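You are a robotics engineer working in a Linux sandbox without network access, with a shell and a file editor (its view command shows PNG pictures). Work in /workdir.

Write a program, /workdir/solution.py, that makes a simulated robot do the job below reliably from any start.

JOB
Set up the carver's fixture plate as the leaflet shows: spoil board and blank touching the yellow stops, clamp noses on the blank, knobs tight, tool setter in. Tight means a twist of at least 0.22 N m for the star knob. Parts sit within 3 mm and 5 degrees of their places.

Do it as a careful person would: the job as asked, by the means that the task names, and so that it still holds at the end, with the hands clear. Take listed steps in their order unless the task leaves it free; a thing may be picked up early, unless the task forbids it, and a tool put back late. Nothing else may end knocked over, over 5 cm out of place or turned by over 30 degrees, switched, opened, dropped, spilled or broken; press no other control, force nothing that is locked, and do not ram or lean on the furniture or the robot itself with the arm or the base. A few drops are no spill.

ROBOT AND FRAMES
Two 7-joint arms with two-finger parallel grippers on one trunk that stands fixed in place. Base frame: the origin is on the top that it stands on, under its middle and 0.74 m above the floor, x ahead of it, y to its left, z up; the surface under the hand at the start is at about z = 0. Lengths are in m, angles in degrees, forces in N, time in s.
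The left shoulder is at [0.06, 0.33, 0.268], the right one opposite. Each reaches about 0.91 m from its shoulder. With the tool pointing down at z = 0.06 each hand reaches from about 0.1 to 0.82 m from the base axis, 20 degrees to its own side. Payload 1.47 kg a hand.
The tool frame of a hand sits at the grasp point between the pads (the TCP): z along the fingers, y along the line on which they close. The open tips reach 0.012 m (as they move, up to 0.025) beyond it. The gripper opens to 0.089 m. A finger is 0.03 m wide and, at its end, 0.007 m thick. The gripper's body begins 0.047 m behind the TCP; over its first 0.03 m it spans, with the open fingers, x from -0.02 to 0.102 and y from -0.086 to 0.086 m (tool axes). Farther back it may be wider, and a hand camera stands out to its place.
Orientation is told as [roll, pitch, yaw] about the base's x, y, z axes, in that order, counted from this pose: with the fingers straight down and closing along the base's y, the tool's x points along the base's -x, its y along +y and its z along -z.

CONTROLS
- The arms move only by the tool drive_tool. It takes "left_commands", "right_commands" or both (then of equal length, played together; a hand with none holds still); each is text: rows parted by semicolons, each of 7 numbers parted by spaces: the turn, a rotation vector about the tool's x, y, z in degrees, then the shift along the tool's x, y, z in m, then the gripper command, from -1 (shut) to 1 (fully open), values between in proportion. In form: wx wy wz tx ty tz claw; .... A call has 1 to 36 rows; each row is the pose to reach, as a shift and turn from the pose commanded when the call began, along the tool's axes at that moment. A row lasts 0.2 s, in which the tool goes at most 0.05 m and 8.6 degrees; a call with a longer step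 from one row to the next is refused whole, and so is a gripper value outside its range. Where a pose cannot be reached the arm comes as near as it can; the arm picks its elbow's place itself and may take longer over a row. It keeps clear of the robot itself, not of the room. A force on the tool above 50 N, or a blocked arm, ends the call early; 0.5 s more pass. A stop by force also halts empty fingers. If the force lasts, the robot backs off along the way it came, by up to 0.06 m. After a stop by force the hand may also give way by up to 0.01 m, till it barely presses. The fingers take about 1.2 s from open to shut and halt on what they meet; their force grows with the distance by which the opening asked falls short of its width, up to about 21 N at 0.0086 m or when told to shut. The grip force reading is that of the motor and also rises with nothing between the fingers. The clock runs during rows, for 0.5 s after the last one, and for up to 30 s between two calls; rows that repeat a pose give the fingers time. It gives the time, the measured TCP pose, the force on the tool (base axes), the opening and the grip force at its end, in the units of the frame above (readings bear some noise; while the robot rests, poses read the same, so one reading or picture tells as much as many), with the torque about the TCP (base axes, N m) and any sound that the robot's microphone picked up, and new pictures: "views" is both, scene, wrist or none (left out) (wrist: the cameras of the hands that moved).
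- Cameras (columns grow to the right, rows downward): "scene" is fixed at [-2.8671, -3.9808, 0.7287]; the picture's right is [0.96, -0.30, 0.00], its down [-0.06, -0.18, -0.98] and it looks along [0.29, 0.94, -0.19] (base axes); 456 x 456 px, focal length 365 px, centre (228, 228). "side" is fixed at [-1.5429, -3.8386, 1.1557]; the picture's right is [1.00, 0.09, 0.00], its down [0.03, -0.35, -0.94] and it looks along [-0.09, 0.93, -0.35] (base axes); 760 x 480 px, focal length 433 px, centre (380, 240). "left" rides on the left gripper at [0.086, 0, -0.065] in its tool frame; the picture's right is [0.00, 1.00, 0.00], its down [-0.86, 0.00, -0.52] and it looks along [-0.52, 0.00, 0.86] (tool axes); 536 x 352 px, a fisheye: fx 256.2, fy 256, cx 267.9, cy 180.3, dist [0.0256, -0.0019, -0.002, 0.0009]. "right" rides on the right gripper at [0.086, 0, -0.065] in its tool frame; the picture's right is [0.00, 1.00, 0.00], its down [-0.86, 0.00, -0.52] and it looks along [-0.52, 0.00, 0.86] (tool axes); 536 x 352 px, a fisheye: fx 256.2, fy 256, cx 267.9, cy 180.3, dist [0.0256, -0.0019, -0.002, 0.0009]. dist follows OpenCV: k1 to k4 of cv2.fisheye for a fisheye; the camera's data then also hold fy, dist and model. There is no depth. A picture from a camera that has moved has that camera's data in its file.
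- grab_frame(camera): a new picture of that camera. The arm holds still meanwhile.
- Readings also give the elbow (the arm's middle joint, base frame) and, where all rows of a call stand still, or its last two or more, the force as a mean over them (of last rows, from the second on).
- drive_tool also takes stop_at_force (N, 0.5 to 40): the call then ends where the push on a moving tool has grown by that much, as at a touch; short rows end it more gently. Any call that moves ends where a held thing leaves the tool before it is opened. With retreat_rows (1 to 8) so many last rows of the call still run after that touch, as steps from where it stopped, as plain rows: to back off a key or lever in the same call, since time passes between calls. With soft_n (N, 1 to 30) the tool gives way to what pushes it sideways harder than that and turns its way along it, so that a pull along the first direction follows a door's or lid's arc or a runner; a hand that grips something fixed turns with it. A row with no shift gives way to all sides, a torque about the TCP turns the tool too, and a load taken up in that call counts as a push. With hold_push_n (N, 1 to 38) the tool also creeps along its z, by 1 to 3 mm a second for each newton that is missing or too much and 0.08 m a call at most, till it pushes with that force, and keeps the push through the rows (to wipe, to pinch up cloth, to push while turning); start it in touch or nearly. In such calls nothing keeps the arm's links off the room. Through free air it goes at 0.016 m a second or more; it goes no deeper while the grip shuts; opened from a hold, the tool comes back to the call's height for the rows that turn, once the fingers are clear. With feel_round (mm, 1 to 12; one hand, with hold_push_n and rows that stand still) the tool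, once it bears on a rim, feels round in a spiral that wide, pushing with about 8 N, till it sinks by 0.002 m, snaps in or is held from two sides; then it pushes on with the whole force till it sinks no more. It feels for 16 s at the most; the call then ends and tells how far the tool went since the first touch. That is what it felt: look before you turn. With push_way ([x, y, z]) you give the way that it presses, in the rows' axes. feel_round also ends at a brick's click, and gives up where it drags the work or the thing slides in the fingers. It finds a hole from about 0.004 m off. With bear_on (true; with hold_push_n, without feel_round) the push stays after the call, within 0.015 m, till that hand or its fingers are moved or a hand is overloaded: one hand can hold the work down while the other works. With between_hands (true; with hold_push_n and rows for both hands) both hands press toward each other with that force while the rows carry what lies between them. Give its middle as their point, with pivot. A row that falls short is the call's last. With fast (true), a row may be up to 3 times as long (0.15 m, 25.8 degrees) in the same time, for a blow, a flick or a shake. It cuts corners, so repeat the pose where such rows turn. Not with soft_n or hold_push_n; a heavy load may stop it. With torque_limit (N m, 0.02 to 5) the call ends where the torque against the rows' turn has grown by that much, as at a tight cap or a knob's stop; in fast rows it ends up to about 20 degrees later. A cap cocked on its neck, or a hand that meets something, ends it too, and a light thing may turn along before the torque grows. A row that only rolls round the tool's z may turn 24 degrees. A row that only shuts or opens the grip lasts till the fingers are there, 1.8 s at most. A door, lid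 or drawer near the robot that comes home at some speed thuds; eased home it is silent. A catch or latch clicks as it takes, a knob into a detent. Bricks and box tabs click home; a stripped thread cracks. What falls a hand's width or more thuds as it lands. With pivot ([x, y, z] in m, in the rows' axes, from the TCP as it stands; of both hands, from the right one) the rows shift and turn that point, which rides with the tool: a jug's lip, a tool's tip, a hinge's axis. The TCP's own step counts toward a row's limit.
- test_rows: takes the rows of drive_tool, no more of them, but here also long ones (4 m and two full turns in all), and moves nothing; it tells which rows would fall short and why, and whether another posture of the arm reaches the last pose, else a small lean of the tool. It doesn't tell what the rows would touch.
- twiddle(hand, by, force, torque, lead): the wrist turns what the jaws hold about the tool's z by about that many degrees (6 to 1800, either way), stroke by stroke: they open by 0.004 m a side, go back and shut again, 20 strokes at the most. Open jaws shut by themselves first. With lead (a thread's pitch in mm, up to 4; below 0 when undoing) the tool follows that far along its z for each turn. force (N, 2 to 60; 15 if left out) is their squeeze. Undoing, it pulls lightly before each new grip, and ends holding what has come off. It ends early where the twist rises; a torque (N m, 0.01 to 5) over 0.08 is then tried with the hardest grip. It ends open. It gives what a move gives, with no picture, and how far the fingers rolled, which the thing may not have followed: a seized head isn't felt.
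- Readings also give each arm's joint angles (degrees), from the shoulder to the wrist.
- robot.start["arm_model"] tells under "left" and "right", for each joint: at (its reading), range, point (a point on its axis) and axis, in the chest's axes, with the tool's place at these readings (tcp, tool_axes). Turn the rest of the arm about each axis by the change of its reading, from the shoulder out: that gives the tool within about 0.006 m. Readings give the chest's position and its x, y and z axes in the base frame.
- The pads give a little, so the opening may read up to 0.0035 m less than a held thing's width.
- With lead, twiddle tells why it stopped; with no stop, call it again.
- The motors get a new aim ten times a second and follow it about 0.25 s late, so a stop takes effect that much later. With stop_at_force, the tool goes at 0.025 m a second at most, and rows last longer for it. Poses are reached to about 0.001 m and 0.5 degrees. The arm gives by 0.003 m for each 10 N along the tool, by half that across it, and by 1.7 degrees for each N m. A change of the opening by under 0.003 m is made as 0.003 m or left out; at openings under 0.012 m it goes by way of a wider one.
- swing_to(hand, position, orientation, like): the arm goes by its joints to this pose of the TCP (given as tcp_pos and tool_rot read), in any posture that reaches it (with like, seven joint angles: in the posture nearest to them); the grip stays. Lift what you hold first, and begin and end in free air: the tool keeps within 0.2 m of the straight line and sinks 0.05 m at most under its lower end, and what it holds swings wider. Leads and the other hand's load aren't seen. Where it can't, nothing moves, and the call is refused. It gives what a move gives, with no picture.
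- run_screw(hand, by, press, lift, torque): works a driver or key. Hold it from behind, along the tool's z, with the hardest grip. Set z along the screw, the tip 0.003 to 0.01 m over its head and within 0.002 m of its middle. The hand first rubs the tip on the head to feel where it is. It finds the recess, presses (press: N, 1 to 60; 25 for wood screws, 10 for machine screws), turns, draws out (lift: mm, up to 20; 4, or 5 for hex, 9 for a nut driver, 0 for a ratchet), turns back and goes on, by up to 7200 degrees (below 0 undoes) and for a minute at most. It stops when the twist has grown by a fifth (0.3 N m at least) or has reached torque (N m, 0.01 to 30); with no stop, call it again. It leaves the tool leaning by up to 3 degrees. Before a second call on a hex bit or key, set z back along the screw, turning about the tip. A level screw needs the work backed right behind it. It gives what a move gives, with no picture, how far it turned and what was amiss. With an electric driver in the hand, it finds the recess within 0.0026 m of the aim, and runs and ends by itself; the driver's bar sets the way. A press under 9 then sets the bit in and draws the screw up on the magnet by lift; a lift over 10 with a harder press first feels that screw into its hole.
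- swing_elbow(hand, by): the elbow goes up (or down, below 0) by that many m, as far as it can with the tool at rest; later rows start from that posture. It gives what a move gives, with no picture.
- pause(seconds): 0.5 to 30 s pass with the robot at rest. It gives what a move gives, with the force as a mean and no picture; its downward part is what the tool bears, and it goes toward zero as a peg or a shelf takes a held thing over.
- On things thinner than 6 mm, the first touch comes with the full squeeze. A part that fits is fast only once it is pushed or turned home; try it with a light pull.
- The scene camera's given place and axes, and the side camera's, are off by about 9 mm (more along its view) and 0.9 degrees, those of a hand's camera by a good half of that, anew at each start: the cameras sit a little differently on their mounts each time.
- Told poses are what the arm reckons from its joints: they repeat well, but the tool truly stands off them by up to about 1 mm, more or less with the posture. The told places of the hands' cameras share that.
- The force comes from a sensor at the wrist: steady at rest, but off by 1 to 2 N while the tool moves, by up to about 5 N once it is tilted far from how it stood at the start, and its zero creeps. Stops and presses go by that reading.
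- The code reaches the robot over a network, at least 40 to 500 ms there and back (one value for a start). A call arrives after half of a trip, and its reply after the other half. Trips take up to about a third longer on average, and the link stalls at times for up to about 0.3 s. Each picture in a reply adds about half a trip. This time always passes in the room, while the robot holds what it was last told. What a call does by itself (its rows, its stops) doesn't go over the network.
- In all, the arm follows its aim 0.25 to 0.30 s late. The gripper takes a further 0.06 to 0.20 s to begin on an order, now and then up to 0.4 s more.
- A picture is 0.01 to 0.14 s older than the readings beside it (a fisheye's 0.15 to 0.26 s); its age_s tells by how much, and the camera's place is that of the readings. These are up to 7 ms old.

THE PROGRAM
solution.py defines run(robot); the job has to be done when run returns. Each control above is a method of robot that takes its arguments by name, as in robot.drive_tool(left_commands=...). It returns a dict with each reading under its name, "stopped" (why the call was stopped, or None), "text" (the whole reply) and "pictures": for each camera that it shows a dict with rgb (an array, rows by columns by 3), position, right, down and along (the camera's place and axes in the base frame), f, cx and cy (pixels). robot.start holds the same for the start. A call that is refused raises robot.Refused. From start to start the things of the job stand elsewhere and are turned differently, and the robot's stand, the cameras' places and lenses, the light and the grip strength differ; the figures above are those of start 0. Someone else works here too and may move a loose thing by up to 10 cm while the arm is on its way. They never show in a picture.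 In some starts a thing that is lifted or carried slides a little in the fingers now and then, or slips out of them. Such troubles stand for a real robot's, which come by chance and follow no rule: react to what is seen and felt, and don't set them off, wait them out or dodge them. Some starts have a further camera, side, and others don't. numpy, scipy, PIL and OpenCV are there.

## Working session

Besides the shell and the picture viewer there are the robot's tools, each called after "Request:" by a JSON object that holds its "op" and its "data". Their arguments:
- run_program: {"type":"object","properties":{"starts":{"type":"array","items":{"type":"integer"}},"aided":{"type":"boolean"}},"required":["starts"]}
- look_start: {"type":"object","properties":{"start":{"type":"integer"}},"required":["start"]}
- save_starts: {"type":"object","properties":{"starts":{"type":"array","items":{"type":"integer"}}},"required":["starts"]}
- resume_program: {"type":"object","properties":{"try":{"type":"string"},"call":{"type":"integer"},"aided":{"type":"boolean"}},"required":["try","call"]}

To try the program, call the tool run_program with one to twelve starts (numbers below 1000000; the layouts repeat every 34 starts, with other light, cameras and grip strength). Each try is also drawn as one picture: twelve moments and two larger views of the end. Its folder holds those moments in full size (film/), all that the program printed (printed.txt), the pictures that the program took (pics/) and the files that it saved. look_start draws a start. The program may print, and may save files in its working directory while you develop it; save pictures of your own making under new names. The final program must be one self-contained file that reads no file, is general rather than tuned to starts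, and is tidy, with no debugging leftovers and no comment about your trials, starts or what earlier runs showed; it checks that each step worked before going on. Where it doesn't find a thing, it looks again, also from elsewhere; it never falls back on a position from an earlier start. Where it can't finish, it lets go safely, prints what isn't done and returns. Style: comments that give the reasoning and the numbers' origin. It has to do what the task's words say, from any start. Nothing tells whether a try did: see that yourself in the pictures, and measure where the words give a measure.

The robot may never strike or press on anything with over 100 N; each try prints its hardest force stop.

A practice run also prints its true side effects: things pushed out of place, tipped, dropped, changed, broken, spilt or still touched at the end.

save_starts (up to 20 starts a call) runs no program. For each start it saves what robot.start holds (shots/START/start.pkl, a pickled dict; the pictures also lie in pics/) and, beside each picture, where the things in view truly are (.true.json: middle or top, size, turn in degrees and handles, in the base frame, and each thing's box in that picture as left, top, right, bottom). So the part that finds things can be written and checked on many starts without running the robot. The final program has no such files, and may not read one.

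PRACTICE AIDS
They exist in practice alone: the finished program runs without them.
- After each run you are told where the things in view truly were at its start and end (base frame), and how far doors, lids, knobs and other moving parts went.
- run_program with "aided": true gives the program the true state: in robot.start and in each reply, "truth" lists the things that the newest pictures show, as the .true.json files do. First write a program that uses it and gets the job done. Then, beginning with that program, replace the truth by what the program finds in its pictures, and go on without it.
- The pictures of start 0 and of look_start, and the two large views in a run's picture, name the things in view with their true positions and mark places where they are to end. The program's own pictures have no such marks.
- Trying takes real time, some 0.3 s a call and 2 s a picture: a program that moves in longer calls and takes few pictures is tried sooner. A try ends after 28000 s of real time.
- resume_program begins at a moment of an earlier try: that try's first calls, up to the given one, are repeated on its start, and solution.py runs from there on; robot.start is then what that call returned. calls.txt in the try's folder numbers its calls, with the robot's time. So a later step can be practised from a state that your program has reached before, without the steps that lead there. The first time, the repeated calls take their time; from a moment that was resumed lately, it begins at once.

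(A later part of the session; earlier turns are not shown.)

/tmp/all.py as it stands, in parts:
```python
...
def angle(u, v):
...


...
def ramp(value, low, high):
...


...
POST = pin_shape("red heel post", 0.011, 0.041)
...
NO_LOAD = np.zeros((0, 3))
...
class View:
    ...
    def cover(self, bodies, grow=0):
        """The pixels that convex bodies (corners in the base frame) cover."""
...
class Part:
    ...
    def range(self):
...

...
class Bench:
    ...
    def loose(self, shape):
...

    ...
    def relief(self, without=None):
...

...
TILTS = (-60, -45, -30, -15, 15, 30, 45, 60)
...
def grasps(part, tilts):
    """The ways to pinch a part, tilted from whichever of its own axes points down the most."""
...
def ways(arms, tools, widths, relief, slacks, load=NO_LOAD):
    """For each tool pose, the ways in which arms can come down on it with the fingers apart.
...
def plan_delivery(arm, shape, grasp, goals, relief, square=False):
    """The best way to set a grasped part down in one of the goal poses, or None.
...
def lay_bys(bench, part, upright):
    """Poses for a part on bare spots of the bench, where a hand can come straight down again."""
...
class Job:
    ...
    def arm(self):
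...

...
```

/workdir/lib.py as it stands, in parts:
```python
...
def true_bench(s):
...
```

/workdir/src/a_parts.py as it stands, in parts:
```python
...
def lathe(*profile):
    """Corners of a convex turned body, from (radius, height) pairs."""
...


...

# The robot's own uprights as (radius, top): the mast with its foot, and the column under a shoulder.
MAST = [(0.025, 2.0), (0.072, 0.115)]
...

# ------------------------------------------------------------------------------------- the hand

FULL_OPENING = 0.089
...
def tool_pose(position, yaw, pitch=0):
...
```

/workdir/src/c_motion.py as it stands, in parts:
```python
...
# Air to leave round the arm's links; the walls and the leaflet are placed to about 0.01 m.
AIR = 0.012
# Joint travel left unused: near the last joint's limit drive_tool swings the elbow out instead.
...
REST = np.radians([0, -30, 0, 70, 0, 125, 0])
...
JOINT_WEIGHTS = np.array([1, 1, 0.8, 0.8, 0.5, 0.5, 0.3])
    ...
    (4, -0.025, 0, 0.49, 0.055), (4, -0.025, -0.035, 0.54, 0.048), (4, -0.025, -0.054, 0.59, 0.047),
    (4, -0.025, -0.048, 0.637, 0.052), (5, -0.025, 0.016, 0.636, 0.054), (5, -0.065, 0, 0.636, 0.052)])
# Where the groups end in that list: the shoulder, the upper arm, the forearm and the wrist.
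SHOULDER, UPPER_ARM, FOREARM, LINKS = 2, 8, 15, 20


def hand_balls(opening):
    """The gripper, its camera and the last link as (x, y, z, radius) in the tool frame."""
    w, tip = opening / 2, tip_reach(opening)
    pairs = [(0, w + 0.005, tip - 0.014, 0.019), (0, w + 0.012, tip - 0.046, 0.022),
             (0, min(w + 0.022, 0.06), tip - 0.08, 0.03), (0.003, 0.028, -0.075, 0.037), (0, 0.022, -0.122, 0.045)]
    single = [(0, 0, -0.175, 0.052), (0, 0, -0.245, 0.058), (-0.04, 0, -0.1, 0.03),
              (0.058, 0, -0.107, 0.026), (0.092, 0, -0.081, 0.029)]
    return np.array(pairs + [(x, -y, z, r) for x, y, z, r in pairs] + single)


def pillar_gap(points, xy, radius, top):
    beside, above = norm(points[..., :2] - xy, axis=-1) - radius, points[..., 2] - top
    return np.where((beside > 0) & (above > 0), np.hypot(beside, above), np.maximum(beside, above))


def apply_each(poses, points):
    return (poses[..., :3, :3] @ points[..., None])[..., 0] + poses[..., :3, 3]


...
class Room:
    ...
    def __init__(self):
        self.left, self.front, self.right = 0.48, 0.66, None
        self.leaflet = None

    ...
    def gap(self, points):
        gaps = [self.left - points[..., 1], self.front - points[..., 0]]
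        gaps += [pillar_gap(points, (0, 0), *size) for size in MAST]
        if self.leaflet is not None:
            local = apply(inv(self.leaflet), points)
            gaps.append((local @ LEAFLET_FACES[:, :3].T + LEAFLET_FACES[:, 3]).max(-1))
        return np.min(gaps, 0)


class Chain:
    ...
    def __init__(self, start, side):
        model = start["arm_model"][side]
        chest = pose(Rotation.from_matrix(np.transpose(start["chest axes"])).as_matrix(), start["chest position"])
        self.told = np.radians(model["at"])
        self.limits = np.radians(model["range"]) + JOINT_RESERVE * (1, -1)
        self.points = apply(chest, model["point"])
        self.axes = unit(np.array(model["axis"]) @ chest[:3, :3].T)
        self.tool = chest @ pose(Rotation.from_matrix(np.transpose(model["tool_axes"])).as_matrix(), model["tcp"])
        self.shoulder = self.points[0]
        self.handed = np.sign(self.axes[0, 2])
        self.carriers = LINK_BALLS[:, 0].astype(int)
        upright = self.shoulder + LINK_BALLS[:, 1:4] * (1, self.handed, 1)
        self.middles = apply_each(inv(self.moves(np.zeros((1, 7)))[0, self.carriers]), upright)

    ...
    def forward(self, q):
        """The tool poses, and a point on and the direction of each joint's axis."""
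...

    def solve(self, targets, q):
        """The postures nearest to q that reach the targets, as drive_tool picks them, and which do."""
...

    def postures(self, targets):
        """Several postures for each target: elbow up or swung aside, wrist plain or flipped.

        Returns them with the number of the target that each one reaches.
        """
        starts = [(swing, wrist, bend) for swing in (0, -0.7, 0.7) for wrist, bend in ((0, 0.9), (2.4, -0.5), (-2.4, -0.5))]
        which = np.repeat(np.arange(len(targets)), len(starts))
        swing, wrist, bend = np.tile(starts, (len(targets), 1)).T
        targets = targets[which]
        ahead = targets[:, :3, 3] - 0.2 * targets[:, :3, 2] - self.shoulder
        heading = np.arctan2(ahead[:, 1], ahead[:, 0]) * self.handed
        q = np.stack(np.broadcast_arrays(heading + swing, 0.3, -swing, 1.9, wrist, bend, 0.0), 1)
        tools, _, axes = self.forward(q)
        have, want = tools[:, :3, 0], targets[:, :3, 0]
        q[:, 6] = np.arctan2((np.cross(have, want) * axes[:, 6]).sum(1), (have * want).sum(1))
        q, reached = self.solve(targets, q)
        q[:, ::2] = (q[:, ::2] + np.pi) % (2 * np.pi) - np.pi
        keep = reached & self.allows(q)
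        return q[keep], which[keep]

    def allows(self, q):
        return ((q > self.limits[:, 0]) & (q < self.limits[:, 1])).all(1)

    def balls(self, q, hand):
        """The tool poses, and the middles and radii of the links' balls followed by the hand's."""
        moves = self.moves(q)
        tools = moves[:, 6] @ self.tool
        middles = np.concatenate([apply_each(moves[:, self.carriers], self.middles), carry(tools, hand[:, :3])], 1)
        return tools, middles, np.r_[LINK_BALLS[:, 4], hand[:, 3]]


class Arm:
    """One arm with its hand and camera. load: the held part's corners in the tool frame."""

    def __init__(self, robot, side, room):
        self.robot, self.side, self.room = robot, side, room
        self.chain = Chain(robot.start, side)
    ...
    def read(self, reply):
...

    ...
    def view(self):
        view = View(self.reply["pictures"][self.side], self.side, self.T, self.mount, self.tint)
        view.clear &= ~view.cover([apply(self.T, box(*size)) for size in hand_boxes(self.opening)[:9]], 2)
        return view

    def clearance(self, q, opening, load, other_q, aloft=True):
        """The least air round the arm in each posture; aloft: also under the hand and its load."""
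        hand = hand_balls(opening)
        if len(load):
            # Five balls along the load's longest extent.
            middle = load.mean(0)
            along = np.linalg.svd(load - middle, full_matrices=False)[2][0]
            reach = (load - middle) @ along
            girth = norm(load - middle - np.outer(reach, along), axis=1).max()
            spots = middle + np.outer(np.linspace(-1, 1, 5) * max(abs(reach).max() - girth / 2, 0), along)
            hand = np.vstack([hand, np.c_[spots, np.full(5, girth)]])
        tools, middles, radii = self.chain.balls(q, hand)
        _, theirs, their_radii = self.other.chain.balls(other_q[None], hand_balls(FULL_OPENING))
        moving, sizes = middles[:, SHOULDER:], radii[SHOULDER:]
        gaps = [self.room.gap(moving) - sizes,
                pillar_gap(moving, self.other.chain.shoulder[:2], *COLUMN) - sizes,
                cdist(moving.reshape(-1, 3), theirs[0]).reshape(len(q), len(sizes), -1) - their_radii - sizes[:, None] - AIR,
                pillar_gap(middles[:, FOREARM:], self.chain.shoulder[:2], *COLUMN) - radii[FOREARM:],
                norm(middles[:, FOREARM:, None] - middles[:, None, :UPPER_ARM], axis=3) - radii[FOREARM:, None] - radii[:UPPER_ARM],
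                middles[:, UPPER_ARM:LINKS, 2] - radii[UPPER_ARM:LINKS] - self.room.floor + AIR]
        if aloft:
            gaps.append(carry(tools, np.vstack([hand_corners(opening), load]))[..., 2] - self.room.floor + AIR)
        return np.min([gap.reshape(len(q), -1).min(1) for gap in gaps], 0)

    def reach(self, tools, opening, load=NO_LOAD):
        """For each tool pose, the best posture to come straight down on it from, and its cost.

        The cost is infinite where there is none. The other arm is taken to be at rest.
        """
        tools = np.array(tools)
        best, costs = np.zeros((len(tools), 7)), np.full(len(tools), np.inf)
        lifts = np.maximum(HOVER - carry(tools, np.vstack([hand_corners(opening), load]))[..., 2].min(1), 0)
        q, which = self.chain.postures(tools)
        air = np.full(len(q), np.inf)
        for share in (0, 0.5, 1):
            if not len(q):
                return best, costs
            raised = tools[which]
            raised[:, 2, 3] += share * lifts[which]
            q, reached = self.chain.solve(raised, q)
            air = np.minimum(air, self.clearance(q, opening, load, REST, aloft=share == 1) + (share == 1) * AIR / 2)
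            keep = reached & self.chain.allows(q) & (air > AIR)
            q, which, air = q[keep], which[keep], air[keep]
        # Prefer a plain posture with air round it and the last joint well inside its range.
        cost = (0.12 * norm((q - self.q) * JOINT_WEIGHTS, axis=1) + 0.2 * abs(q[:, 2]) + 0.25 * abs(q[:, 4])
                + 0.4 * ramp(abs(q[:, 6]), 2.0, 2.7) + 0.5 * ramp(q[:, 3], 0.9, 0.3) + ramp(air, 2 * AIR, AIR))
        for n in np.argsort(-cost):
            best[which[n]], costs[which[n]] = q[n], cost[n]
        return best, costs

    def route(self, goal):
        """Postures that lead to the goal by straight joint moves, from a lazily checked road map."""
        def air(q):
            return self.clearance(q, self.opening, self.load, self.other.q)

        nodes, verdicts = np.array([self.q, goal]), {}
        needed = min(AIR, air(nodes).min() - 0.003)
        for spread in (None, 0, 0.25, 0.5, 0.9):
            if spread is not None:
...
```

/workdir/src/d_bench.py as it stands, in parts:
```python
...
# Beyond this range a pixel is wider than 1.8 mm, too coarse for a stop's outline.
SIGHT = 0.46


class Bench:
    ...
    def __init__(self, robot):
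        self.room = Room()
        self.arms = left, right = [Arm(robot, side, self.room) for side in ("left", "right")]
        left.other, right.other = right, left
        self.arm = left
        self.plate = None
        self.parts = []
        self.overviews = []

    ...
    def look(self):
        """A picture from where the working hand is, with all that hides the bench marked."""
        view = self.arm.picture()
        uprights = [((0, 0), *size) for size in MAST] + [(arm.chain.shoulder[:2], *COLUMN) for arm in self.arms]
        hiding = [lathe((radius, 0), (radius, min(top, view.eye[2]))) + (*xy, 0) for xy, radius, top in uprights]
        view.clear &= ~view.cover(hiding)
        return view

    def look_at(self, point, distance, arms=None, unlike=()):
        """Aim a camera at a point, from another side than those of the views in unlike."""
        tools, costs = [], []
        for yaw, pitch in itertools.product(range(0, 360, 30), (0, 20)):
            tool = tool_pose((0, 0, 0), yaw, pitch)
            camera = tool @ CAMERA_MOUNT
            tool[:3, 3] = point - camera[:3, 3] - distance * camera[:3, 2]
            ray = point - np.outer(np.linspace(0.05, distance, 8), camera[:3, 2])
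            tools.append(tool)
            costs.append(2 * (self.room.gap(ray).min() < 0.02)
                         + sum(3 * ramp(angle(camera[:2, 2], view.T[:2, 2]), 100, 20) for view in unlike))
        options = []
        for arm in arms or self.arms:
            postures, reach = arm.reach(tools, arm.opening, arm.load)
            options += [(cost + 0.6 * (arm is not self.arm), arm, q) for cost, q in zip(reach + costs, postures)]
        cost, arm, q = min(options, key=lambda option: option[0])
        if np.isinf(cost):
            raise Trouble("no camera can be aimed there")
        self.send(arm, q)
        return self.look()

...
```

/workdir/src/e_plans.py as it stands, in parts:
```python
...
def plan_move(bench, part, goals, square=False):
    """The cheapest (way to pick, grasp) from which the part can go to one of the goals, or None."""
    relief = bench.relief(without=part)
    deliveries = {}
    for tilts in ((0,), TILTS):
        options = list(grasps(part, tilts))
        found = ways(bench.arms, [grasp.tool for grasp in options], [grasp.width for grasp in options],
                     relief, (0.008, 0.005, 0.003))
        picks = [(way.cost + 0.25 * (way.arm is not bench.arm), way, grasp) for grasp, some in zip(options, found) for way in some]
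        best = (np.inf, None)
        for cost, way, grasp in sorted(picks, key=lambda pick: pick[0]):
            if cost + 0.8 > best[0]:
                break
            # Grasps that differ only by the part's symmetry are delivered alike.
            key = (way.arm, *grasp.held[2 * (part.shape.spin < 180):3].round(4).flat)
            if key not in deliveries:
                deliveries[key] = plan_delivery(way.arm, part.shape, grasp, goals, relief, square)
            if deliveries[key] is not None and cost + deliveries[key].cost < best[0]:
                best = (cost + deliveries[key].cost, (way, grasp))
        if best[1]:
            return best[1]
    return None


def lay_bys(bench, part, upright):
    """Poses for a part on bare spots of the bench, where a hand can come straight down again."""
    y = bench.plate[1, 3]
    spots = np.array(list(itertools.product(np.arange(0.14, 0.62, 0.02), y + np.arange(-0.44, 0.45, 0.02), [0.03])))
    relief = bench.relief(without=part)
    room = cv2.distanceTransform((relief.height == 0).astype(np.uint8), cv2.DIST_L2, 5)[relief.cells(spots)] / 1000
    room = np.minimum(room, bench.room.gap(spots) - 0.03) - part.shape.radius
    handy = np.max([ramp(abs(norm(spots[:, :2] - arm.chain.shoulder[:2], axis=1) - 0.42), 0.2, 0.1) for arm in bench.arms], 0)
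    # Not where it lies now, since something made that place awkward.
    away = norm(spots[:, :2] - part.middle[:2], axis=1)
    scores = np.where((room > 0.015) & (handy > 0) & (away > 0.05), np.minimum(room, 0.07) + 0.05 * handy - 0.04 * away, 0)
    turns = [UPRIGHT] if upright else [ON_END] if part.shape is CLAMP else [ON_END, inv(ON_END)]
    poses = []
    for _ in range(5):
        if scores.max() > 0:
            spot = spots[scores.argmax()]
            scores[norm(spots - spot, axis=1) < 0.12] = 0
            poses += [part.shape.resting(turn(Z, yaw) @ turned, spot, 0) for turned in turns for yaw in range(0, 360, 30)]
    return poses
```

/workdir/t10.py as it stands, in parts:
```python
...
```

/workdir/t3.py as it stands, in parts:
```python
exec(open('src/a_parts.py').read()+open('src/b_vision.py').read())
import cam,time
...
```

View /workdir/v/a.png

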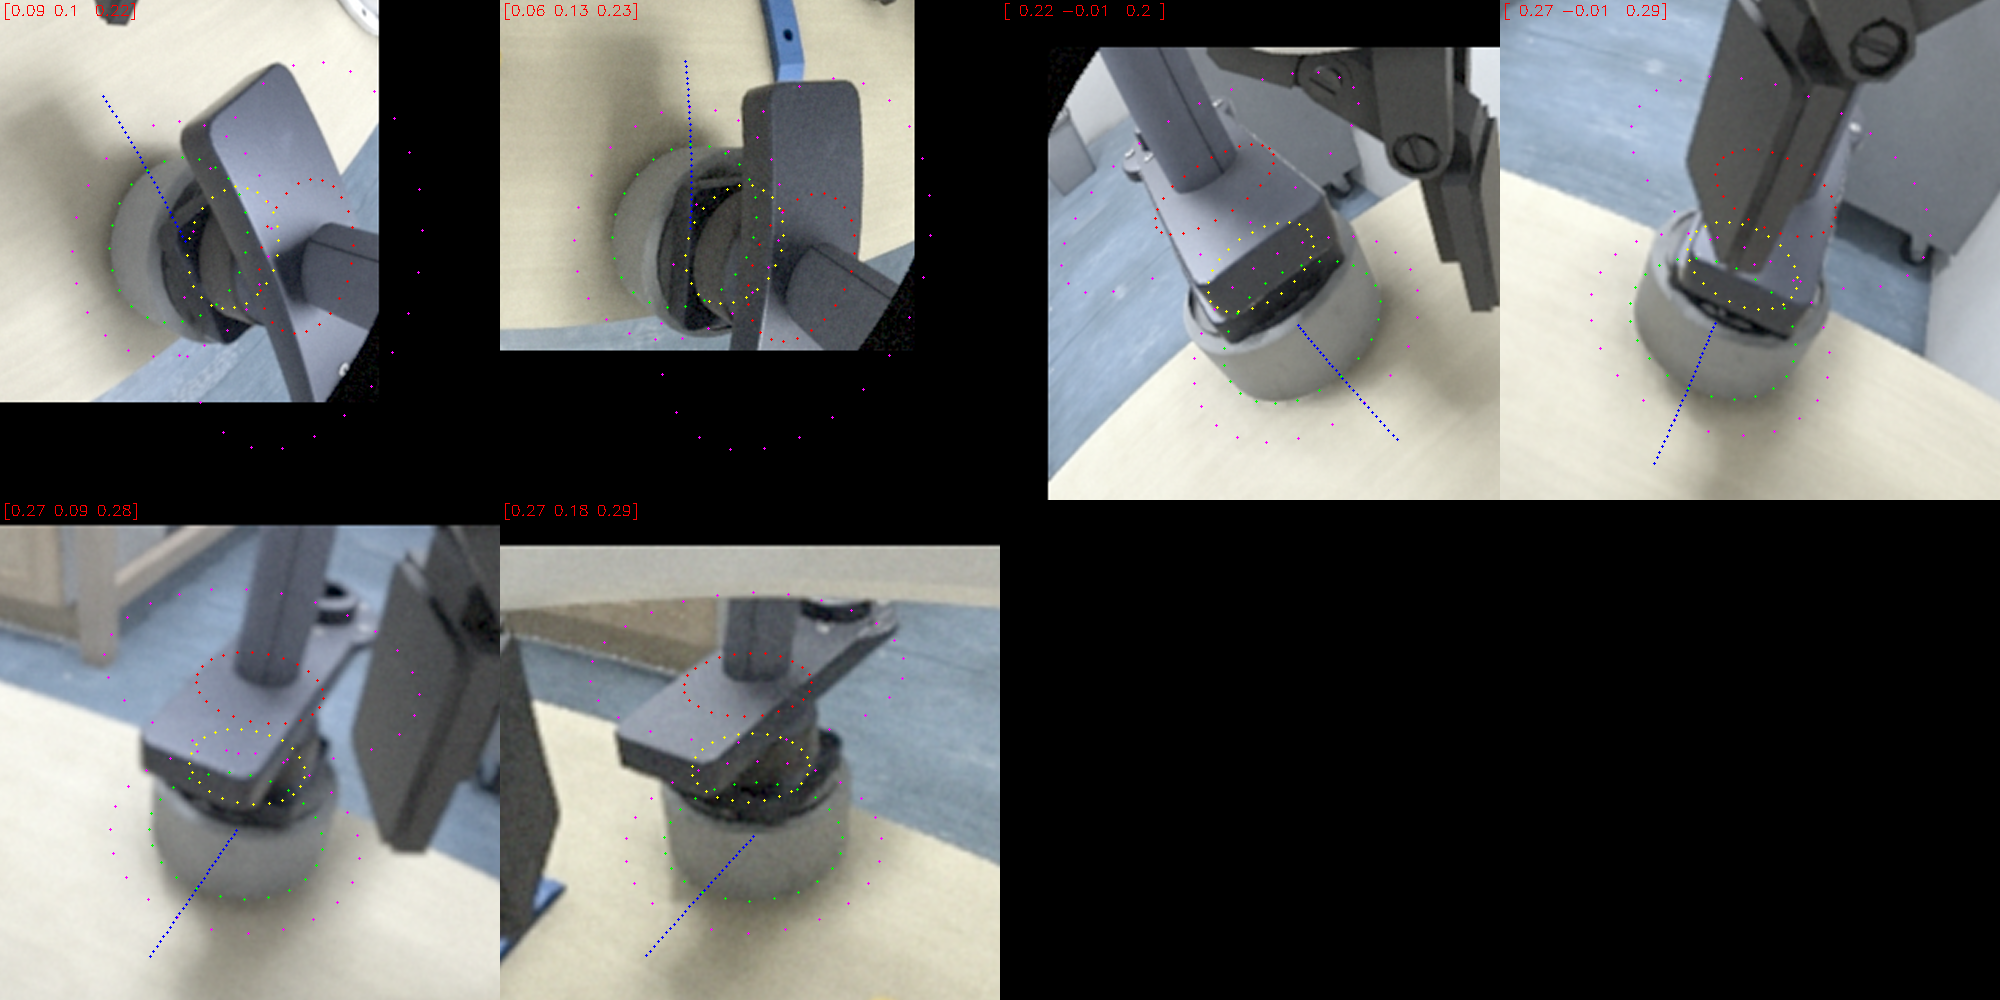

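```bash
cd /workdir
python3 - <<'EOF'
p='src/a_parts.py';s=open(p).read()
a=s.index("# The robot's own uprights");b=s.index('# ------------------------------------------------------------------------------------- the hand')
s=s[:a]+'''# The robot's fixed parts as balls (x, y, z, radius): the mast's foot and bracket, its pole, which
# leans back by 1 in 4, and its head; then the column under a shoulder, from the shoulder's foot.
MAST = np.array([(0, 0, 0.02, 0.055), (0, 0, 0.07, 0.045), (0.04, 0, 0.1, 0.037), (-0.05, 0, 0.1, 0.04)]
                + [(0.03 - z / 4, 0, z, 0.025) for z in np.arange(0.13, 0.77, 0.03)] + [(-0.16, 0, 0.82, 0.07)])
COLUMN = np.array([(0, 0, 0.01, 0.068)] + [(0, 0, z, 0.057) for z in np.arange(0.05, 0.24, 0.045)])

'''+s[b:]
open(p,'w').write(s)

p='src/c_motion.py';s=open(p).read()
a=s.index('def pillar_gap');b=s.index('def apply_each')
s=s[:a]+'''def ball_gap(points, balls):
    """How far each point lies outside the nearest of some balls."""
    return (cdist(points.reshape(-1, 3), balls[:, :3]) - balls[:, 3]).min(1).reshape(points.shape[:-1])


'''+s[b:]
s=s.replace('''        gaps += [pillar_gap(points, (0, 0), *size) for size in MAST]
''','')
s=s.replace("self.left, self.front, self.right = 0.48, 0.66, None","self.left, self.front = 0.48, 0.66")
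s=s.replace('''        self.handed = np.sign''','''        self.column = COLUMN + (*self.shoulder[:2], 0, 0)
        self.handed = np.sign''')
a=s.index('        tools, middles, radii = self.chain.balls(q, hand)');b=s.index('        if aloft:')
s=s[:a]+'''        tools, middles, radii = self.chain.balls(q, hand)
        _, theirs, their_radii = self.other.chain.balls(other_q[None], hand_balls(FULL_OPENING))
        robot = np.vstack([MAST, self.other.chain.column, np.c_[theirs[0], their_radii]])
        moving, sizes = middles[:, SHOULDER:], radii[SHOULDER:]
        # The robot's own shape is known better than the room's, so half the air will do round it.
        gaps = [self.room.gap(moving) - sizes,
                ball_gap(moving, robot) - sizes + AIR / 2,
                ball_gap(middles[:, FOREARM:], self.chain.column) - radii[FOREARM:] + AIR / 2,
                norm(middles[:, FOREARM:, None] - middles[:, None, :UPPER_ARM], axis=3)
                - radii[FOREARM:, None] - radii[:UPPER_ARM] + AIR / 2,
                middles[:, UPPER_ARM:LINKS, 2] - radii[UPPER_ARM:LINKS] - self.room.floor + AIR]
'''+s[b:]
s=s.replace("AIR = 0.012","AIR = 0.016")
open(p,'w').write(s)

p='src/d_bench.py';s=open(p).read()
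a=s.index('        uprights = [((0, 0)');b=s.index('        return view\n\n    def look_at')
s=s[:a]+'''        view.clear &= ~view.cover([BALL * ball[3] + ball[:3] for ball in self.uprights])
'''+s[b:]
s=s.replace('''        self.arm = left
''','''        self.uprights = np.vstack([MAST, left.chain.column, right.chain.column])
        self.arm = left
''')
s=s.replace("2 * (self.room.gap(ray).min() < 0.02)","2 * (min(self.room.gap(ray).min(), ball_gap(ray, self.uprights).min()) < 0.02)")
s=s.replace("SIGHT = 0.46\n","SIGHT = 0.46\nBALL = lathe(*((np.cos(a), np.sin(a)) for a in np.radians([-75, -45, -15, 15, 45, 75]))) * 1.1\n")
open(p,'w').write(s)
p='src/e_plans.py';s=open(p).read()
s=s.replace("room = np.minimum(room, bench.room.gap(spots) - 0.03) - part.shape.radius","room = np.min([room, bench.room.gap(spots) - 0.03, ball_gap(spots, bench.uprights) - 0.03], 0) - part.shape.radius")
open(p,'w').write(s)
EOF
cat > t4.py <<'EOF'
from lib import *
b=true_bench(int(sys.argv[1]));tilt=float(sys.argv[2])
xs=np.arange(.66,-.03,-.03);ys=np.arange(.72,-.73,-.03)
for x in xs:
    tools=[tool_pose((x,y,.035),yaw,tilt) for y in ys for yaw in range(0,360,30)]
    ok=[np.isfinite(a.reach(tools,.04)[1]).reshape(len(ys),12) for a in b.arms]
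    print(f'{x:5.2f} '+'  '.join(''.join('.123456789AB#'[n] for n in o.sum(1)) for o in (*ok,ok[0]|ok[1])))
print('      '+''.join('|' if abs(y)<1e-6 else 'S' if abs(abs(y)-.33)<1e-6 else ' ' for y in ys))
EOF
time python3 t4.py 0 0
```

```text
 0.66 ...........244444432.............................  .......................................334444444.  ...........244444432...................334444444.
 0.63 ...........478888854.............................  .......................................5588888888  ...........478888854...................5588888888
 0.60 ...........7ABB###86.............................  .......................................79BBBBBBBB  ...........7ABB###86...................79BBBBBBBB
 0.57 ...........9######95.............................  ...................5...................89##BBBBBB  ...........9######96...................89##BBBBBB
 0.54 ...........9######A7.............................  ..................85...................AA####BBBB  ...........9######A7...................AA####BBBB
 0.51 ...........7######B8.............................  .................BA7..................2AA######BB  ...........7######B8..................2AA######BB
 0.48 ...........7######BA31...........................  ................BBA931................4BB#######B  ...........7######BA31................4BB#######B
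 0.45 ............#######BB632111111111................  ................BBBAA63211111111111114B##########  ............#######BB63211111111111114B##########
 0.42 ...........7################BBBBAA...............  ...............BBBBBB###########BBBBBB###########  ...........7####################BBBBBB###########
 0.39 ...........7#################BBBBBB..............  ..............BBBBBB#############################  ...........7#####################################
 0.36 ...........7ABB##############BBBBBB..............  ..............BBBBBB##############BBB############  ...........7AB#####################BB############
 0.33 ...........8ABBBBA############BBBBBB.............  .............BBBBBB############B##BBB##B#########  ...........8A#######################B##B#########
 0.30 ...........8BABABAAA##########BBBBBB.............  .............BBBBBB##########BBB###B###BBB#######  ...........8B##########################BBB#######
 0.27 .................AAAA##########BBBBA.............  .............ABBBB############BB.......BB########  .............ABBB###############BBBA...BB########
 0.24 ...................ABA#########BBBB9A............  ............A9BBBB#########B##A.........A##B#####  ............A9BBBB#############BBBB9A...A##B#####
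 0.21 ....................AA#########B99888............  ............88999##########BBA...88888...ABB#####  ............88999##############B9AA9A8...ABB#####
 0.18 .....................A9ABAB###98.................  .................89###BABAABB..885...488..BBB####  .................89###BABAB###9985...488..BBB####
 0.15 ......................76769AA8...................  ...................8AA96769A...8.......8...######  ...................8AA96769AA8.8.......8...######
 0.12 ......................1...199....................  ....................991...1A..84.......58..######  ....................991...1A9.84.......58..######
 0.09 ..................8........28....................  ....................82.....2..8.........8..#BB###  ..................8.82.....28.8.........8..#BB###
 0.06 ..................8.........9....................  ....................9.........8.........8..BBB###  ..................8.9.......9.8.........8..BBB###
 0.03 ..................8.........6....................  ....................6.........8.........8..#BB###  ..................8.6.......6.8.........8..#BB###
-0.00 .................58..............................  ..............................85.......48..######  .................58...........85.......48..######
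-0.03 .................................................  .......................................8...######  .......................................8...######
                   S          |          S             
real	0m25.053s
user	0m24.679s
sys	0m0.493s
```

```bash
cd /workdir && python3 - <<'EOF'
p='src/c_motion.py';s=open(p).read()
a=s.index('    def postures(self, targets):');b=s.index('    def allows')
s=s[:a]+'''    def postures(self, targets):
        """All postures for each target, with the number of the target that each one reaches.

        With the last joint given, the wrist's place is known; that fixes the elbow's bend, and the
        rest follows in closed form, twice for the wrist and twice again for the shoulder.
        """
        def about(axis, angles):
            return Rotation.from_rotvec(np.outer(angles, axis)).as_matrix()

        def seen_from(R, v):
            return (v[..., None, :] @ R)[:, 0]

        (tool,), (points,), _ = self.forward(np.zeros((1, 7)))
        upper, fore, hand = np.diff([points[1], points[3], points[5], tool[:3, 3]], axis=0)
        choices = itertools.product(range(len(targets)), np.linspace(*self.limits[6], 42)[1:-1], (1, -1))
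        which, q7, branch = np.array(list(choices)).T
        which, twist = which.astype(int), self.handed * Z
        R6 = targets[which, :3, :3] @ tool[:3, :3].T @ about(twist, -q7)
        wrist = targets[which, :3, 3] - R6 @ hand - self.shoulder
        bend = ((wrist ** 2).sum(1) - upper @ upper - fore @ fore) / (2 * norm(upper) * norm(fore))
        q4 = np.radians(angle(upper, fore)) + np.arccos(np.clip(bend, -1, 1))
        in4, in6 = seen_from(about(Y, q4), upper) + fore, seen_from(R6, wrist)
        lean = in4[:, 2] / np.hypot(in6[:, 0], in6[:, 2])
        q6 = np.arctan2(-in6[:, 0], in6[:, 2]) + branch * np.arccos(np.clip(lean, -1, 1))
        R5 = R6 @ about(Y, -q6)
        in5 = seen_from(R5, wrist) * np.sign(in4[:, :1])
        q5 = self.handed * np.arctan2(-in5[:, 1], in5[:, 0])
        R3 = R5 @ about(twist, -q5) @ about(Y, -q4)
        q1, q3 = self.handed * np.arctan2([R3[:, 1, 2], R3[:, 2, 1]], [R3[:, 0, 2], -R3[:, 2, 0]])
        q = np.c_[q1, np.arccos(np.clip(R3[:, 2, 2], -1, 1)), q3, q4, q5, q6, q7]
        q = np.vstack([q, q * (1, -1, 1, 1, 1, 1, 1) + (np.pi, 0, np.pi, 0, 0, 0, 0)])
        q = (q + np.pi) % (2 * np.pi) - np.pi
        keep = np.tile((abs(bend) < 1) & (abs(lean) < 1), 2) & self.allows(q)
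        return q[keep], np.tile(which, 2)[keep]

'''+s[b:]
s=s.replace("(5, -0.025, 0.016, 0.636, 0.054), (5, -0.065, 0, 0.636, 0.052)])","(5, -0.025, 0.016, 0.636, 0.054), (5, -0.065, 0, 0.636, 0.052),\n    (5, -0.101, 0, 0.64, 0.056), (5, -0.101, 0, 0.707, 0.052)])")
s=s.replace('''# Where the groups end in that list: the shoulder, the upper arm, the forearm and the wrist.
SHOULDER, UPPER_ARM, FOREARM, LINKS = 2, 8, 15, 20
''','')
s=s.replace("single = [(0, 0, -0.175, 0.052), (0, 0, -0.245, 0.058), (-0.04, 0, -0.1, 0.03),\n              (0.058","single = [(-0.04, 0, -0.1, 0.03), (0.058")
s=s.replace("The gripper, its camera and the last link as","The gripper and its camera as")
a=s.index('        moving, sizes = middles[:, SHOULDER:]');b=s.index('        if aloft:')
s=s[:a]+'''        # Links can meet only if three or more joints lie between them.
        carriers = np.r_[self.chain.carriers, np.full(len(hand), 7)]
        near, far = np.nonzero(carriers[:, None] + 3 <= carriers)
        apart = [ball_gap(middles, robot) - radii,
                 (ball_gap(middles, self.chain.column) - radii)[:, carriers > 2],
                 norm(middles[:, near] - middles[:, far], axis=2) - radii[near] - radii[far]]
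        # The robot's own shape is known better than the room's, so less air will do round it.
        gaps = [gap + AIR - OWN_AIR for gap in apart]
        gaps += [(self.room.gap(middles) - radii)[:, carriers > 0],
                 (middles[..., 2] - radii - self.room.floor + AIR)[:, (carriers > 1) & (carriers < 7)]]
'''+s[b:]
s=s.replace("AIR = 0.016\n","AIR, OWN_AIR = 0.016, 0.006\n")
a=s.index('        q, which = self.chain.postures(tools)\n');b=s.index('    def route')
s=s[:a]+'''        q, which = self.chain.postures(tools)
        # Prefer a plain posture near the present one, not stretched, with the last joint well in range.
        cost = (0.12 * norm((q - self.q) * JOINT_WEIGHTS, axis=1) + 0.25 * abs(q[:, 2]) + 0.25 * abs(q[:, 4])
                + 0.4 * ramp(abs(q[:, 6]), 2.0, 2.7) + 0.5 * ramp(q[:, 3], 0.9, 0.5))
        # Each target's postures are tried from the cheapest on, four at a time.
        order = np.lexsort((cost, which))
        rank = np.arange(len(q)) - np.searchsorted(which[order], which[order])
        for batch in range(12):
            trying = order[(rank // 4 == batch) & (cost[order] < costs[which[order]])]
            posture, air = q[trying], np.full(len(trying), np.inf)
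            for share in (0, 0.5, 1):
                if len(trying):
                    raised = tools[which[trying]]
                    raised[:, 2, 3] += share * lifts[which[trying]]
                    posture, reached = self.chain.solve(raised, posture)
                    air = np.minimum(air, self.clearance(posture, opening, load, REST, aloft=share == 1))
                    keep = reached & self.chain.allows(posture) & (air > AIR)
                    trying, posture, air = trying[keep], posture[keep], air[keep]
            for n, above, total in zip(which[trying], posture, cost[trying] + 0.6 * ramp(air, 1.9 * AIR, AIR)):
                if total < costs[n]:
                    best[n], costs[n] = above, total
        return best, costs

'''+s[b:]
open(p,'w').write(s)
EOF
python3 - <<'EOF'
from lib import *
b=true_bench(0)
for a in b.arms:
    T=np.array([tool_pose((.3,.1,.05),30,10),tool_pose((.2,-.3,.05),130,0)]);t=time.time();q,w=a.chain.postures(T);print(len(q),time.time()-t,abs(a.chain.forward(q)[0]-T[w]).max())
    print(np.degrees(a.reach(T,.04)[0]).round(),a.reach(T,.04)[1], a.clearance(np.array([REST]),.089,NO_LOAD,REST))
EOF
time python3 t4.py 0 0
```

```text
70 0.0008292198181152344 0.0008294634370964449
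[[ -18.  -27.   55.  148.   36.   59. -139.]
 [  57.   44.   30.   76.  -22.   66.   39.]] [0.7818 0.7188] [0.036]
48 0.0006053447723388672 0.0008214440584788929
[[  34.   19.   27.  111.   -4.   61. -147.]
 [  41.  -29.  -20.  160.  167.  -48.  -97.]] [0.6523 1.4134] [0.0615]
 0.66 ...........345544433.............................  .......................................335555444.  ...........345544433...................335555444.
 0.63 ...........589998855.............................  .......................................6699999888  ...........589998855...................6699999888
 0.60 ...........8B#####87.............................  .......................................89########  ...........8B#####87...................89########
 0.57 ...........9######96.............................  ...................6...................89########  ...........9######96...................89########
 0.54 ...........9######A7.............................  ..................A7...................AA########  ...........9######A7...................AA########
 0.51 ...........9######B8.............................  .................BB8..................2AA########  ...........9######B8..................2AA########
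 0.48 ...........8######BA31...........................  ................BBBA31................4BB########  ...........8######BA31................4BB########
 0.45 ...........8#######BB632111111111................  ................B##BB63211111111111114B##########  ...........8#######BB63211111111111114B##########
 0.42 ...........8####################AA...............  ...............BB###############BBBBBB###########  ...........8####################BBBBBB###########
 0.39 ...........9###################BBBB..............  ..............BBBB###############################  ...........9#####################################
 0.36 ...........9#####################BB..............  ..............BB#################################  ...........9#####################################
 0.33 ...........9######################BA.............  .............AB##################################  ...........9#####################################
 0.30 ...........9#######################B.............  .............B###################################  ...........9#####################################
 0.27 ............A##B####################.............  .............####################################  ............A####################################
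 0.24 ............AA##B##################AA............  ............AA#####################B#############  ............#B#####################B#############
 0.21 ............89AAA#B###########BA98889............  ............98889AB#############BAA9AAB##########  ............A9AAB###############BAA9AAB##########
 0.18 ...............4AAB###BABAB##BA4.................  .................4AB##BABAB####AA4...4AA#########  ...............4AA####BABAB####AA4...4AA#########
 0.15 .................89##A9A7A9ABA...................  ...................ABA9A7A9A##BA.......AB########  .................89##A9A7A9A##BA.......AB########
 0.12 .................5A#BA2...2A9....................  ....................9A2...2AB#A4.......4A########  .................5A#BA2...2AB#A4.......4A########
 0.09 ..................AAA2.....28....................  ....................82.....2AAA.........A########  ..................AAA2.....2AAA.........A########
 0.06 ..................838.......7....................  ....................7.......A69.........9B#######  ..................838.......A69.........9B#######
 0.03 ..................869.......7....................  ....................7.......96A.........A########  ..................869.......96A.........A########
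-0.00 .................4A87.......4....................  ....................4.......78A4.......5A########  .................4A87.......78A4.......5A########
-0.03 .................89B8.......8....................  ....................8.......9BBA.......AB########  .................89B9.......9BBA.......AB########
                   S          |          S             
real	0m25.070s
user	0m23.681s
sys	0m0.668s
```

```bash
cd /workdir && export OMP_NUM_THREADS=1 OPENBLAS_NUM_THREADS=1; (python3 t10.py $(seq 0 2 33) > /tmp/a.txt & python3 t10.py $(seq 1 2 33) > /tmp/b.txt; wait; sort -n /tmp/a.txt /tmp/b.txt)
```

```text
0 stoL stoL30 stoL> stoL> stoL> stoL> boaL blaL posL posL posL> posL> posL> posL> claR claR claR knoR knoR knoR30> knoR setR 9s
1 stoR stoR stoR> stoR> stoR> stoR> boaR blaR posL posL posL claR claR30 claR knoR knoR knoR30> knoR setR 7s
2 stoL stoL blaL>(2.5) posR> boaL> boaL> blaL posL posR posR claR claR claR knoR knoL knoL setR15 5s
3 stoL stoL stoR posR> boaR blaR posL posL posL claR claR claR knoR knoR knoL setL 2s
4 stoL15 stoL stoL boaR blaR posL posL posR claR claR claR knoL knoR knoR setR 2s
5 stoL30 stoL stoL boaL blaL posL posL posL claL claL claL knoL knoL knoL setL 2s
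6 stoL stoL stoL boaL blaL posL posL posL claR claR claR knoR knoR knoR setR 2s
7 stoL stoL stoL boaR blaR posL posL posL claR claR30 claR knoR knoR knoL setL 2s
8 stoL stoL stoL boaR posL> posL> posL> posL> posR posL> posL> posL> posL> claR claR claR knoR knoR knoR setR 7s
9 stoL stoR stoL15 boaR blaL posL posL30(2.0) posR claR claR setR> knoR> knoR> knoR> knoR knoR setR 6s
10 stoL stoL claL> posL> boaR> blaR> boaR posR posR posL claR claL knoR> knoR> knoR> knoR> knoR knoR setR30 15s
11 stoL stoL(2.9) stoL30 boaL blaL posL posL posR claR claR claR knoL knoL knoL setL 3s
12 stoL stoL stoL boaL(2.1) blaR posR posR15 posR45> posL> posL> posL> claL claL claL knoL knoR45>(3.2) knoR knoR30> knoR setL 6s
13 stoL stoR stoR boaL blaL posL15 posR posL claL claL15 claR knoR knoR knoR setR 2s
14 stoL stoL stoL boaL blaL posL posL posL> posL> posL> posL> claL claR claL knoR knoL knoL setR 4s
15 stoL stoL stoL(2.2) boaL blaL posL(2.1) posR posL claR30 claR claR knoR knoR knoR setR 2s
16 stoL stoL stoL boaR blaR posR posR posR> posR> posR> posR> claR claR claR knoL knoR knoR setL15 5s
17 stoL30 stoL stoL boaR blaR posL(2.6) posL posL claL claR claR knoR knoR knoR setR 3s
18 stoL stoR stoR15 boaR blaR posL posL posL> posL> posL> posL> claR claR claR knoR knoR knoR30> knoR !!tool setter[ 0.2  -0.25]l0 6s
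19 stoL15 stoL stoL boaL blaR posR posL posL30 claL claL setL 2s
20 stoL stoL stoL boaR blaR posL posL posL claR claR claR knoR knoR(2.0) knoR setR 2s
21 stoL stoL knoL> blaL> posL> knoL> boaR blaL posL posL posL claL claL claR knoR knoL setR 5s
22 stoR stoR stoL boaR blaR posL posL posL claL claL claR knoL knoR knoR setR 2s
23 stoR stoR stoR posR19> boaL blaL posL posL posL claL30 claR knoR> knoR> knoR> knoR> knoR knoL setR 6s
24 stoL15 stoR stoR blaL> posL> posL> blaL> posL posL claL>(2.1) claL> claL> claL> claR claR knoR knoR knoL setL 9s
25 stoR stoR stoR boaR blaL posL posL claL> claL> claL> claL> claL claL knoR knoR knoR setR 4s
26 stoR stoL claL> claL> !!yellow stop[0.59 0.3 ]l0 posL19> boaL blaL posL posL45>(2.2) posL> posL> posL> claL> claL> claL> claL> claL claR knoL knoR knoR setR 21s
27 stoL stoR blaL> posL> posR> !!yellow stop[0.34 0.16]l90 claR> claL> posL> posL> blaL posL posR claR claR claL knoR knoL knoR setR 10s
28 stoL15 stoR stoR15 posR19> boaR blaR posR15 posR posR claL30 claR claR knoR knoR knoR 5s
29 stoL stoL stoL boaR blaR posL posL posL claR claR claR knoR knoR knoL setL 2s
30 stoL stoL stoL boaR blaR posR posR posL> posL> posL> posL> claR claR knoR> knoR> knoR> knoR> knoR knoR setR 8s
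31 stoL stoL posL> posL> posL> posL> boaL blaL posL posL claL claL claR30 knoR knoR knoR setR 8s
32 stoL stoL stoL boaL blaL posL posL45>(2.3) posR> posR> posR> claR> knoR> knoR> knoR> claL claL claL knoL knoL setL 8s
33 stoL stoL stoL> stoL> stoL> stoL> boaL blaL posL posL posR claR claR claR knoL knoL knoL setL 3s
```

```bash
cd /workdir && sed -i 's/grasp.held\[2 \* (part.shape.spin < 180):3\]/grasp.held[:3, 2 * (part.shape.spin < 180):]/' src/e_plans.py && export OMP_NUM_THREADS=1 OPENBLAS_NUM_THREADS=1; (python3 t10.py 0 2 8 10 12 14 16 18 24 26 > /tmp/a.txt & python3 t10.py 1 9 21 23 25 27 30 31 32 33 > /tmp/b.txt; wait; sort -n /tmp/a.txt /tmp/b.txt)
```

```text
0 stoL stoL30 stoL> stoL> stoL> stoL> boaL blaL posL posL posL> posL> posL> posL> claR claR claR knoR knoR knoR30> knoR setR 9s
1 stoR stoR stoR> stoR> stoR> stoR> boaR blaR posL posL posL claR claR30 claR knoR knoR knoR30> knoR setR 6s
2 stoL stoL blaL>(2.5) posR> boaL> boaL> blaL posL posR posR claR claR claR knoR knoL knoL setR15 4s
8 stoL stoL stoL boaR posL> posL> posL> posL> posR posL> posL> posL> posL> claR claR claR knoR knoR knoR setR 7s
9 stoL stoR stoL15 boaR blaL posL posL30(2.0) posR claR claR setR> knoR> knoR> knoR> knoR knoR setR 6s
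10 stoL stoL claL> posL> boaR> blaR> boaR posR posR posL claR claL knoR> knoR> knoR> knoR> knoR knoR setR30 15s
12 stoL stoL stoL boaL(2.1) blaR posR posR15 posR45> posL> posL> posL> claL claL claL knoL knoR45>(3.2) knoR knoR30> knoR setL 7s
14 stoL stoL stoL boaL blaL posL posL posL> posL> posL> posL> claL claR claL knoR knoL knoL setR 5s
16 stoL stoL stoL boaR blaR posR posR posR> posR> posR> posR> claR claR claR knoL knoR knoR setL15 6s
18 stoL stoR stoR15 boaR blaR posL posL posL> posL> posL> posL> claR claR claR knoR knoR knoR30> knoR !!tool setter[ 0.2  -0.25]l0 7s
21 stoL stoL knoL> blaL> posL> knoL> boaR blaL posL posL posL claL claL claR knoR knoL setR 4s
23 stoR stoR stoR posR19> boaL blaL posL posL posL claL30 claR knoR> knoR> knoR> knoR> knoR knoL setR 6s
24 stoL15 stoR stoR blaL> posL> posL> blaL> posL posL claL>(2.1) claL> claL> claL> claR claR knoR knoR knoL setL 9s
25 stoR stoR stoR boaR blaL posL posL claL> claL> claL> claL> claL claL knoR knoR knoR setR 4s
26 stoR stoL claL> claL> !!yellow stop[0.59 0.3 ]l0 posL19> boaL blaL posL posL45>(2.2) posL> posL> posL> claL> claL> claL> claL> claL claR knoL knoR knoR setR 20s
27 stoL stoR blaL> posL> posR> !!yellow stop[0.34 0.16]l90 claR> claL> posL> posL> blaL posL posR claR claR claL knoR knoL knoR setR 9s
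30 stoL stoL stoL boaR blaR posR posR posL> posL> posL> posL> claR claR knoR> knoR> knoR> knoR> knoR knoR setR 8s
31 stoL stoL posL> posL> posL> posL> boaL blaL posL posL claL claL claR30 knoR knoR knoR setR 8s
32 stoL stoL stoL boaL blaL posL posL45>(2.3) posR> posR> posR> claR> knoR> knoR> knoR> claL claL claL knoL knoL setL 7s
33 stoL stoL stoL> stoL> stoL> stoL> boaL blaL posL posL posR claR claR claR knoL knoL knoL setL 4s
```

```bash
cd /workdir && cat > t17.py <<'EOF'
from lib import *
b=true_bench(16);p=[p for p in b.loose(POST) if p.lean>45][0];R=b.relief(p)
L=lay_bys(b,p,True);print(len(L),[T[:2,3] for T in L[::12]])
for tilts in((0,),TILTS):
    G=list(grasps(p,tilts));W=ways(b.arms,[g.tool for g in G],[g.width for g in G],R,(.008,.005,.003))
    for g,w in zip(G,W):
        print('tilt',round(np.degrees(np.arctan2(g.tool[2,0],-g.tool[2,2]))),'part z in tool',g.held[:3,2].round(2),[(x.arm.side,round(x.cost,2),(lambda d:d and round(d.cost,2))(plan_delivery(x.arm,p.shape,g,L,R))) for x in w])
EOF
python3 t17.py
```

```text
60 [array([ 0.14, -0.1 ]), array([0.56, 0.34]), array([0.58, 0.16]), array([0.28, 0.1 ]), array([ 0.26, -0.54])]
tilt 0 part z in tool [ 1.  0. -0.] [('left', np.float64(1.69), None), ('right', np.float64(1.47), None)]
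tilt 0 part z in tool [-1. -0. -0.] [('left', np.float64(1.48), None), ('right', np.float64(1.39), None)]
tilt -30 part z in tool [ 0.87  0.   -0.5 ] [('left', np.float64(2.62), None), ('right', np.float64(2.09), None)]
tilt -15 part z in tool [ 0.97  0.   -0.26] [('left', np.float64(2.03), None), ('right', np.float64(1.71), None)]
tilt 15 part z in tool [0.97 0.   0.26] [('left', np.float64(1.99), None), ('right', np.float64(1.79), None)]
tilt 30 part z in tool [0.87 0.   0.5 ] [('left', np.float64(2.2), None), ('right', np.float64(2.03), None)]
tilt 45 part z in tool [0.71 0.   0.71] [('left', np.float64(2.45), None), ('right', np.float64(2.32), None)]
tilt 60 part z in tool [0.5  0.   0.87] []
tilt -30 part z in tool [-0.87 -0.    0.5 ] [('left', np.float64(1.81), None), ('right', np.float64(1.81), None)]
tilt -15 part z in tool [-0.97 -0.    0.26] [('left', np.float64(1.63), None), ('right', np.float64(1.6), None)]
tilt 15 part z in tool [-0.97 -0.   -0.26] [('left', np.float64(2.08), None), ('right', np.float64(1.71), None)]
tilt 30 part z in tool [-0.87 -0.   -0.5 ] [('left', np.float64(2.27), None), ('right', np.float64(2.12), None)]
tilt 45 part z in tool [-0.71 -0.   -0.71] [('left', np.float64(2.97), None), ('right', np.float64(2.67), None)]
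tilt 60 part z in tool [-0.5  -0.   -0.87] []
```

```bash
cd /workdir && python3 - <<'EOF'
p='src/c_motion.py';s=open(p).read()
s=s.replace("(5, -0.101, 0, 0.64, 0.056), (5, -0.101, 0, 0.707, 0.052)","(6, -0.101, 0, 0.64, 0.056), (6, -0.101, 0, 0.707, 0.052)")
s=s.replace("(carriers > 1) & (carriers < 7)","(carriers > 1) & (carriers < 6)")
open(p,'w').write(s)
EOF
export OMP_NUM_THREADS=1 OPENBLAS_NUM_THREADS=1; (python3 t10.py 0 2 8 10 12 14 16 18 24 26 > /tmp/a.txt & python3 t10.py 1 9 21 23 25 27 30 31 32 33 > /tmp/b.txt; wait; sort -n /tmp/a.txt /tmp/b.txt)
```

```text
0 stoL stoL30 stoL> stoL> stoL> stoL> boaL blaL posL posL posR30> posR claR claR claR knoR knoR knoR30> knoR setR 6s
1 stoR stoR stoR> stoR60> stoR boaR blaR posL posL posL claR claR30 claR knoR knoR knoR30> knoR setR 4s
2 stoL stoL blaL>(2.5) posR> boaL> boaL> blaL posL posR posR claR claR claR knoR knoL knoL setR15 4s
8 stoL stoL stoL boaR posL> posL30> posL> posL> posL posR claR claR claR knoR knoR knoR setR 4s
9 stoL stoR stoL15 boaR blaL posL posL30(2.0) posR claR claR setR> knoR> knoR> knoR> knoR knoR setR 5s
10 stoL stoL claL> posL> boaR> blaR> boaR posR posR posL claR claL knoR> knoR> knoR> knoR> knoR knoR setR30 13s
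12 stoL stoL stoL boaL(2.1) blaR posR posR15 posR60>(2.5) posR claL claL claL knoL knoR45>(3.2) knoR knoR30> knoR setL 4s
14 stoL stoL stoL boaL blaL posL posL posR30> posR claR claR claL knoR knoL knoL setR 2s
16 stoL stoL stoL boaR blaR posR posR posR30>(2.1) posR claR claR claR knoL knoR knoR setL15 3s
18 stoL stoR stoR15 boaR blaR posL posL posL> posL30> posL claR claR claR knoR knoR knoR30> knoR !!tool setter[ 0.2  -0.25]l0 5s
21 stoL stoL knoL> blaL> posL> knoL> boaR blaL posL posL posL claL claL claR knoR knoL setR 4s
23 stoR stoR stoR posR19> boaL blaL posL posL posL claL30 claR knoR> knoR> knoR> knoR> knoR knoL setR 5s
24 stoL15 stoR stoR blaL> posL> posL> blaL> posL posL claL>(2.1) claL> claL> claL> claR claR knoR knoR knoL setL 8s
25 stoR stoR stoR boaR blaL posL posL claL> claL> claL> claL> claL claL knoR knoR knoR setR 4s
26 stoR stoL claL> claL> !!yellow stop[0.59 0.3 ]l0 posL19> boaL blaL posL posL60>(2.5) posL claL> claL> claL> claL> claL claR knoL knoR knoR setR 14s
27 stoL stoR blaL> posL> posR> !!yellow stop[0.34 0.16]l90 claR> claL> posL> posL> blaL posL posR claR claR claL knoR knoL knoR setR 8s
30 stoL stoL stoL boaR blaR posR posR posL30> posL claR claR knoR> knoR> knoR> knoR> knoR knoR setR 6s
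31 stoL stoL posL> posL60> posL> blaL> boaL posL posL posL claL claL claR30 knoR knoR knoR setR 8s
32 stoL stoL stoL boaL blaL posL posL45>(2.3) posL60> posR claR> knoR> knoR> knoR> claL claL claL knoL knoL setL 6s
33 stoL stoL stoL> stoL> stoL60> stoL boaL blaL posL posL posR claR claR claR knoL knoL knoL setL 3s
```

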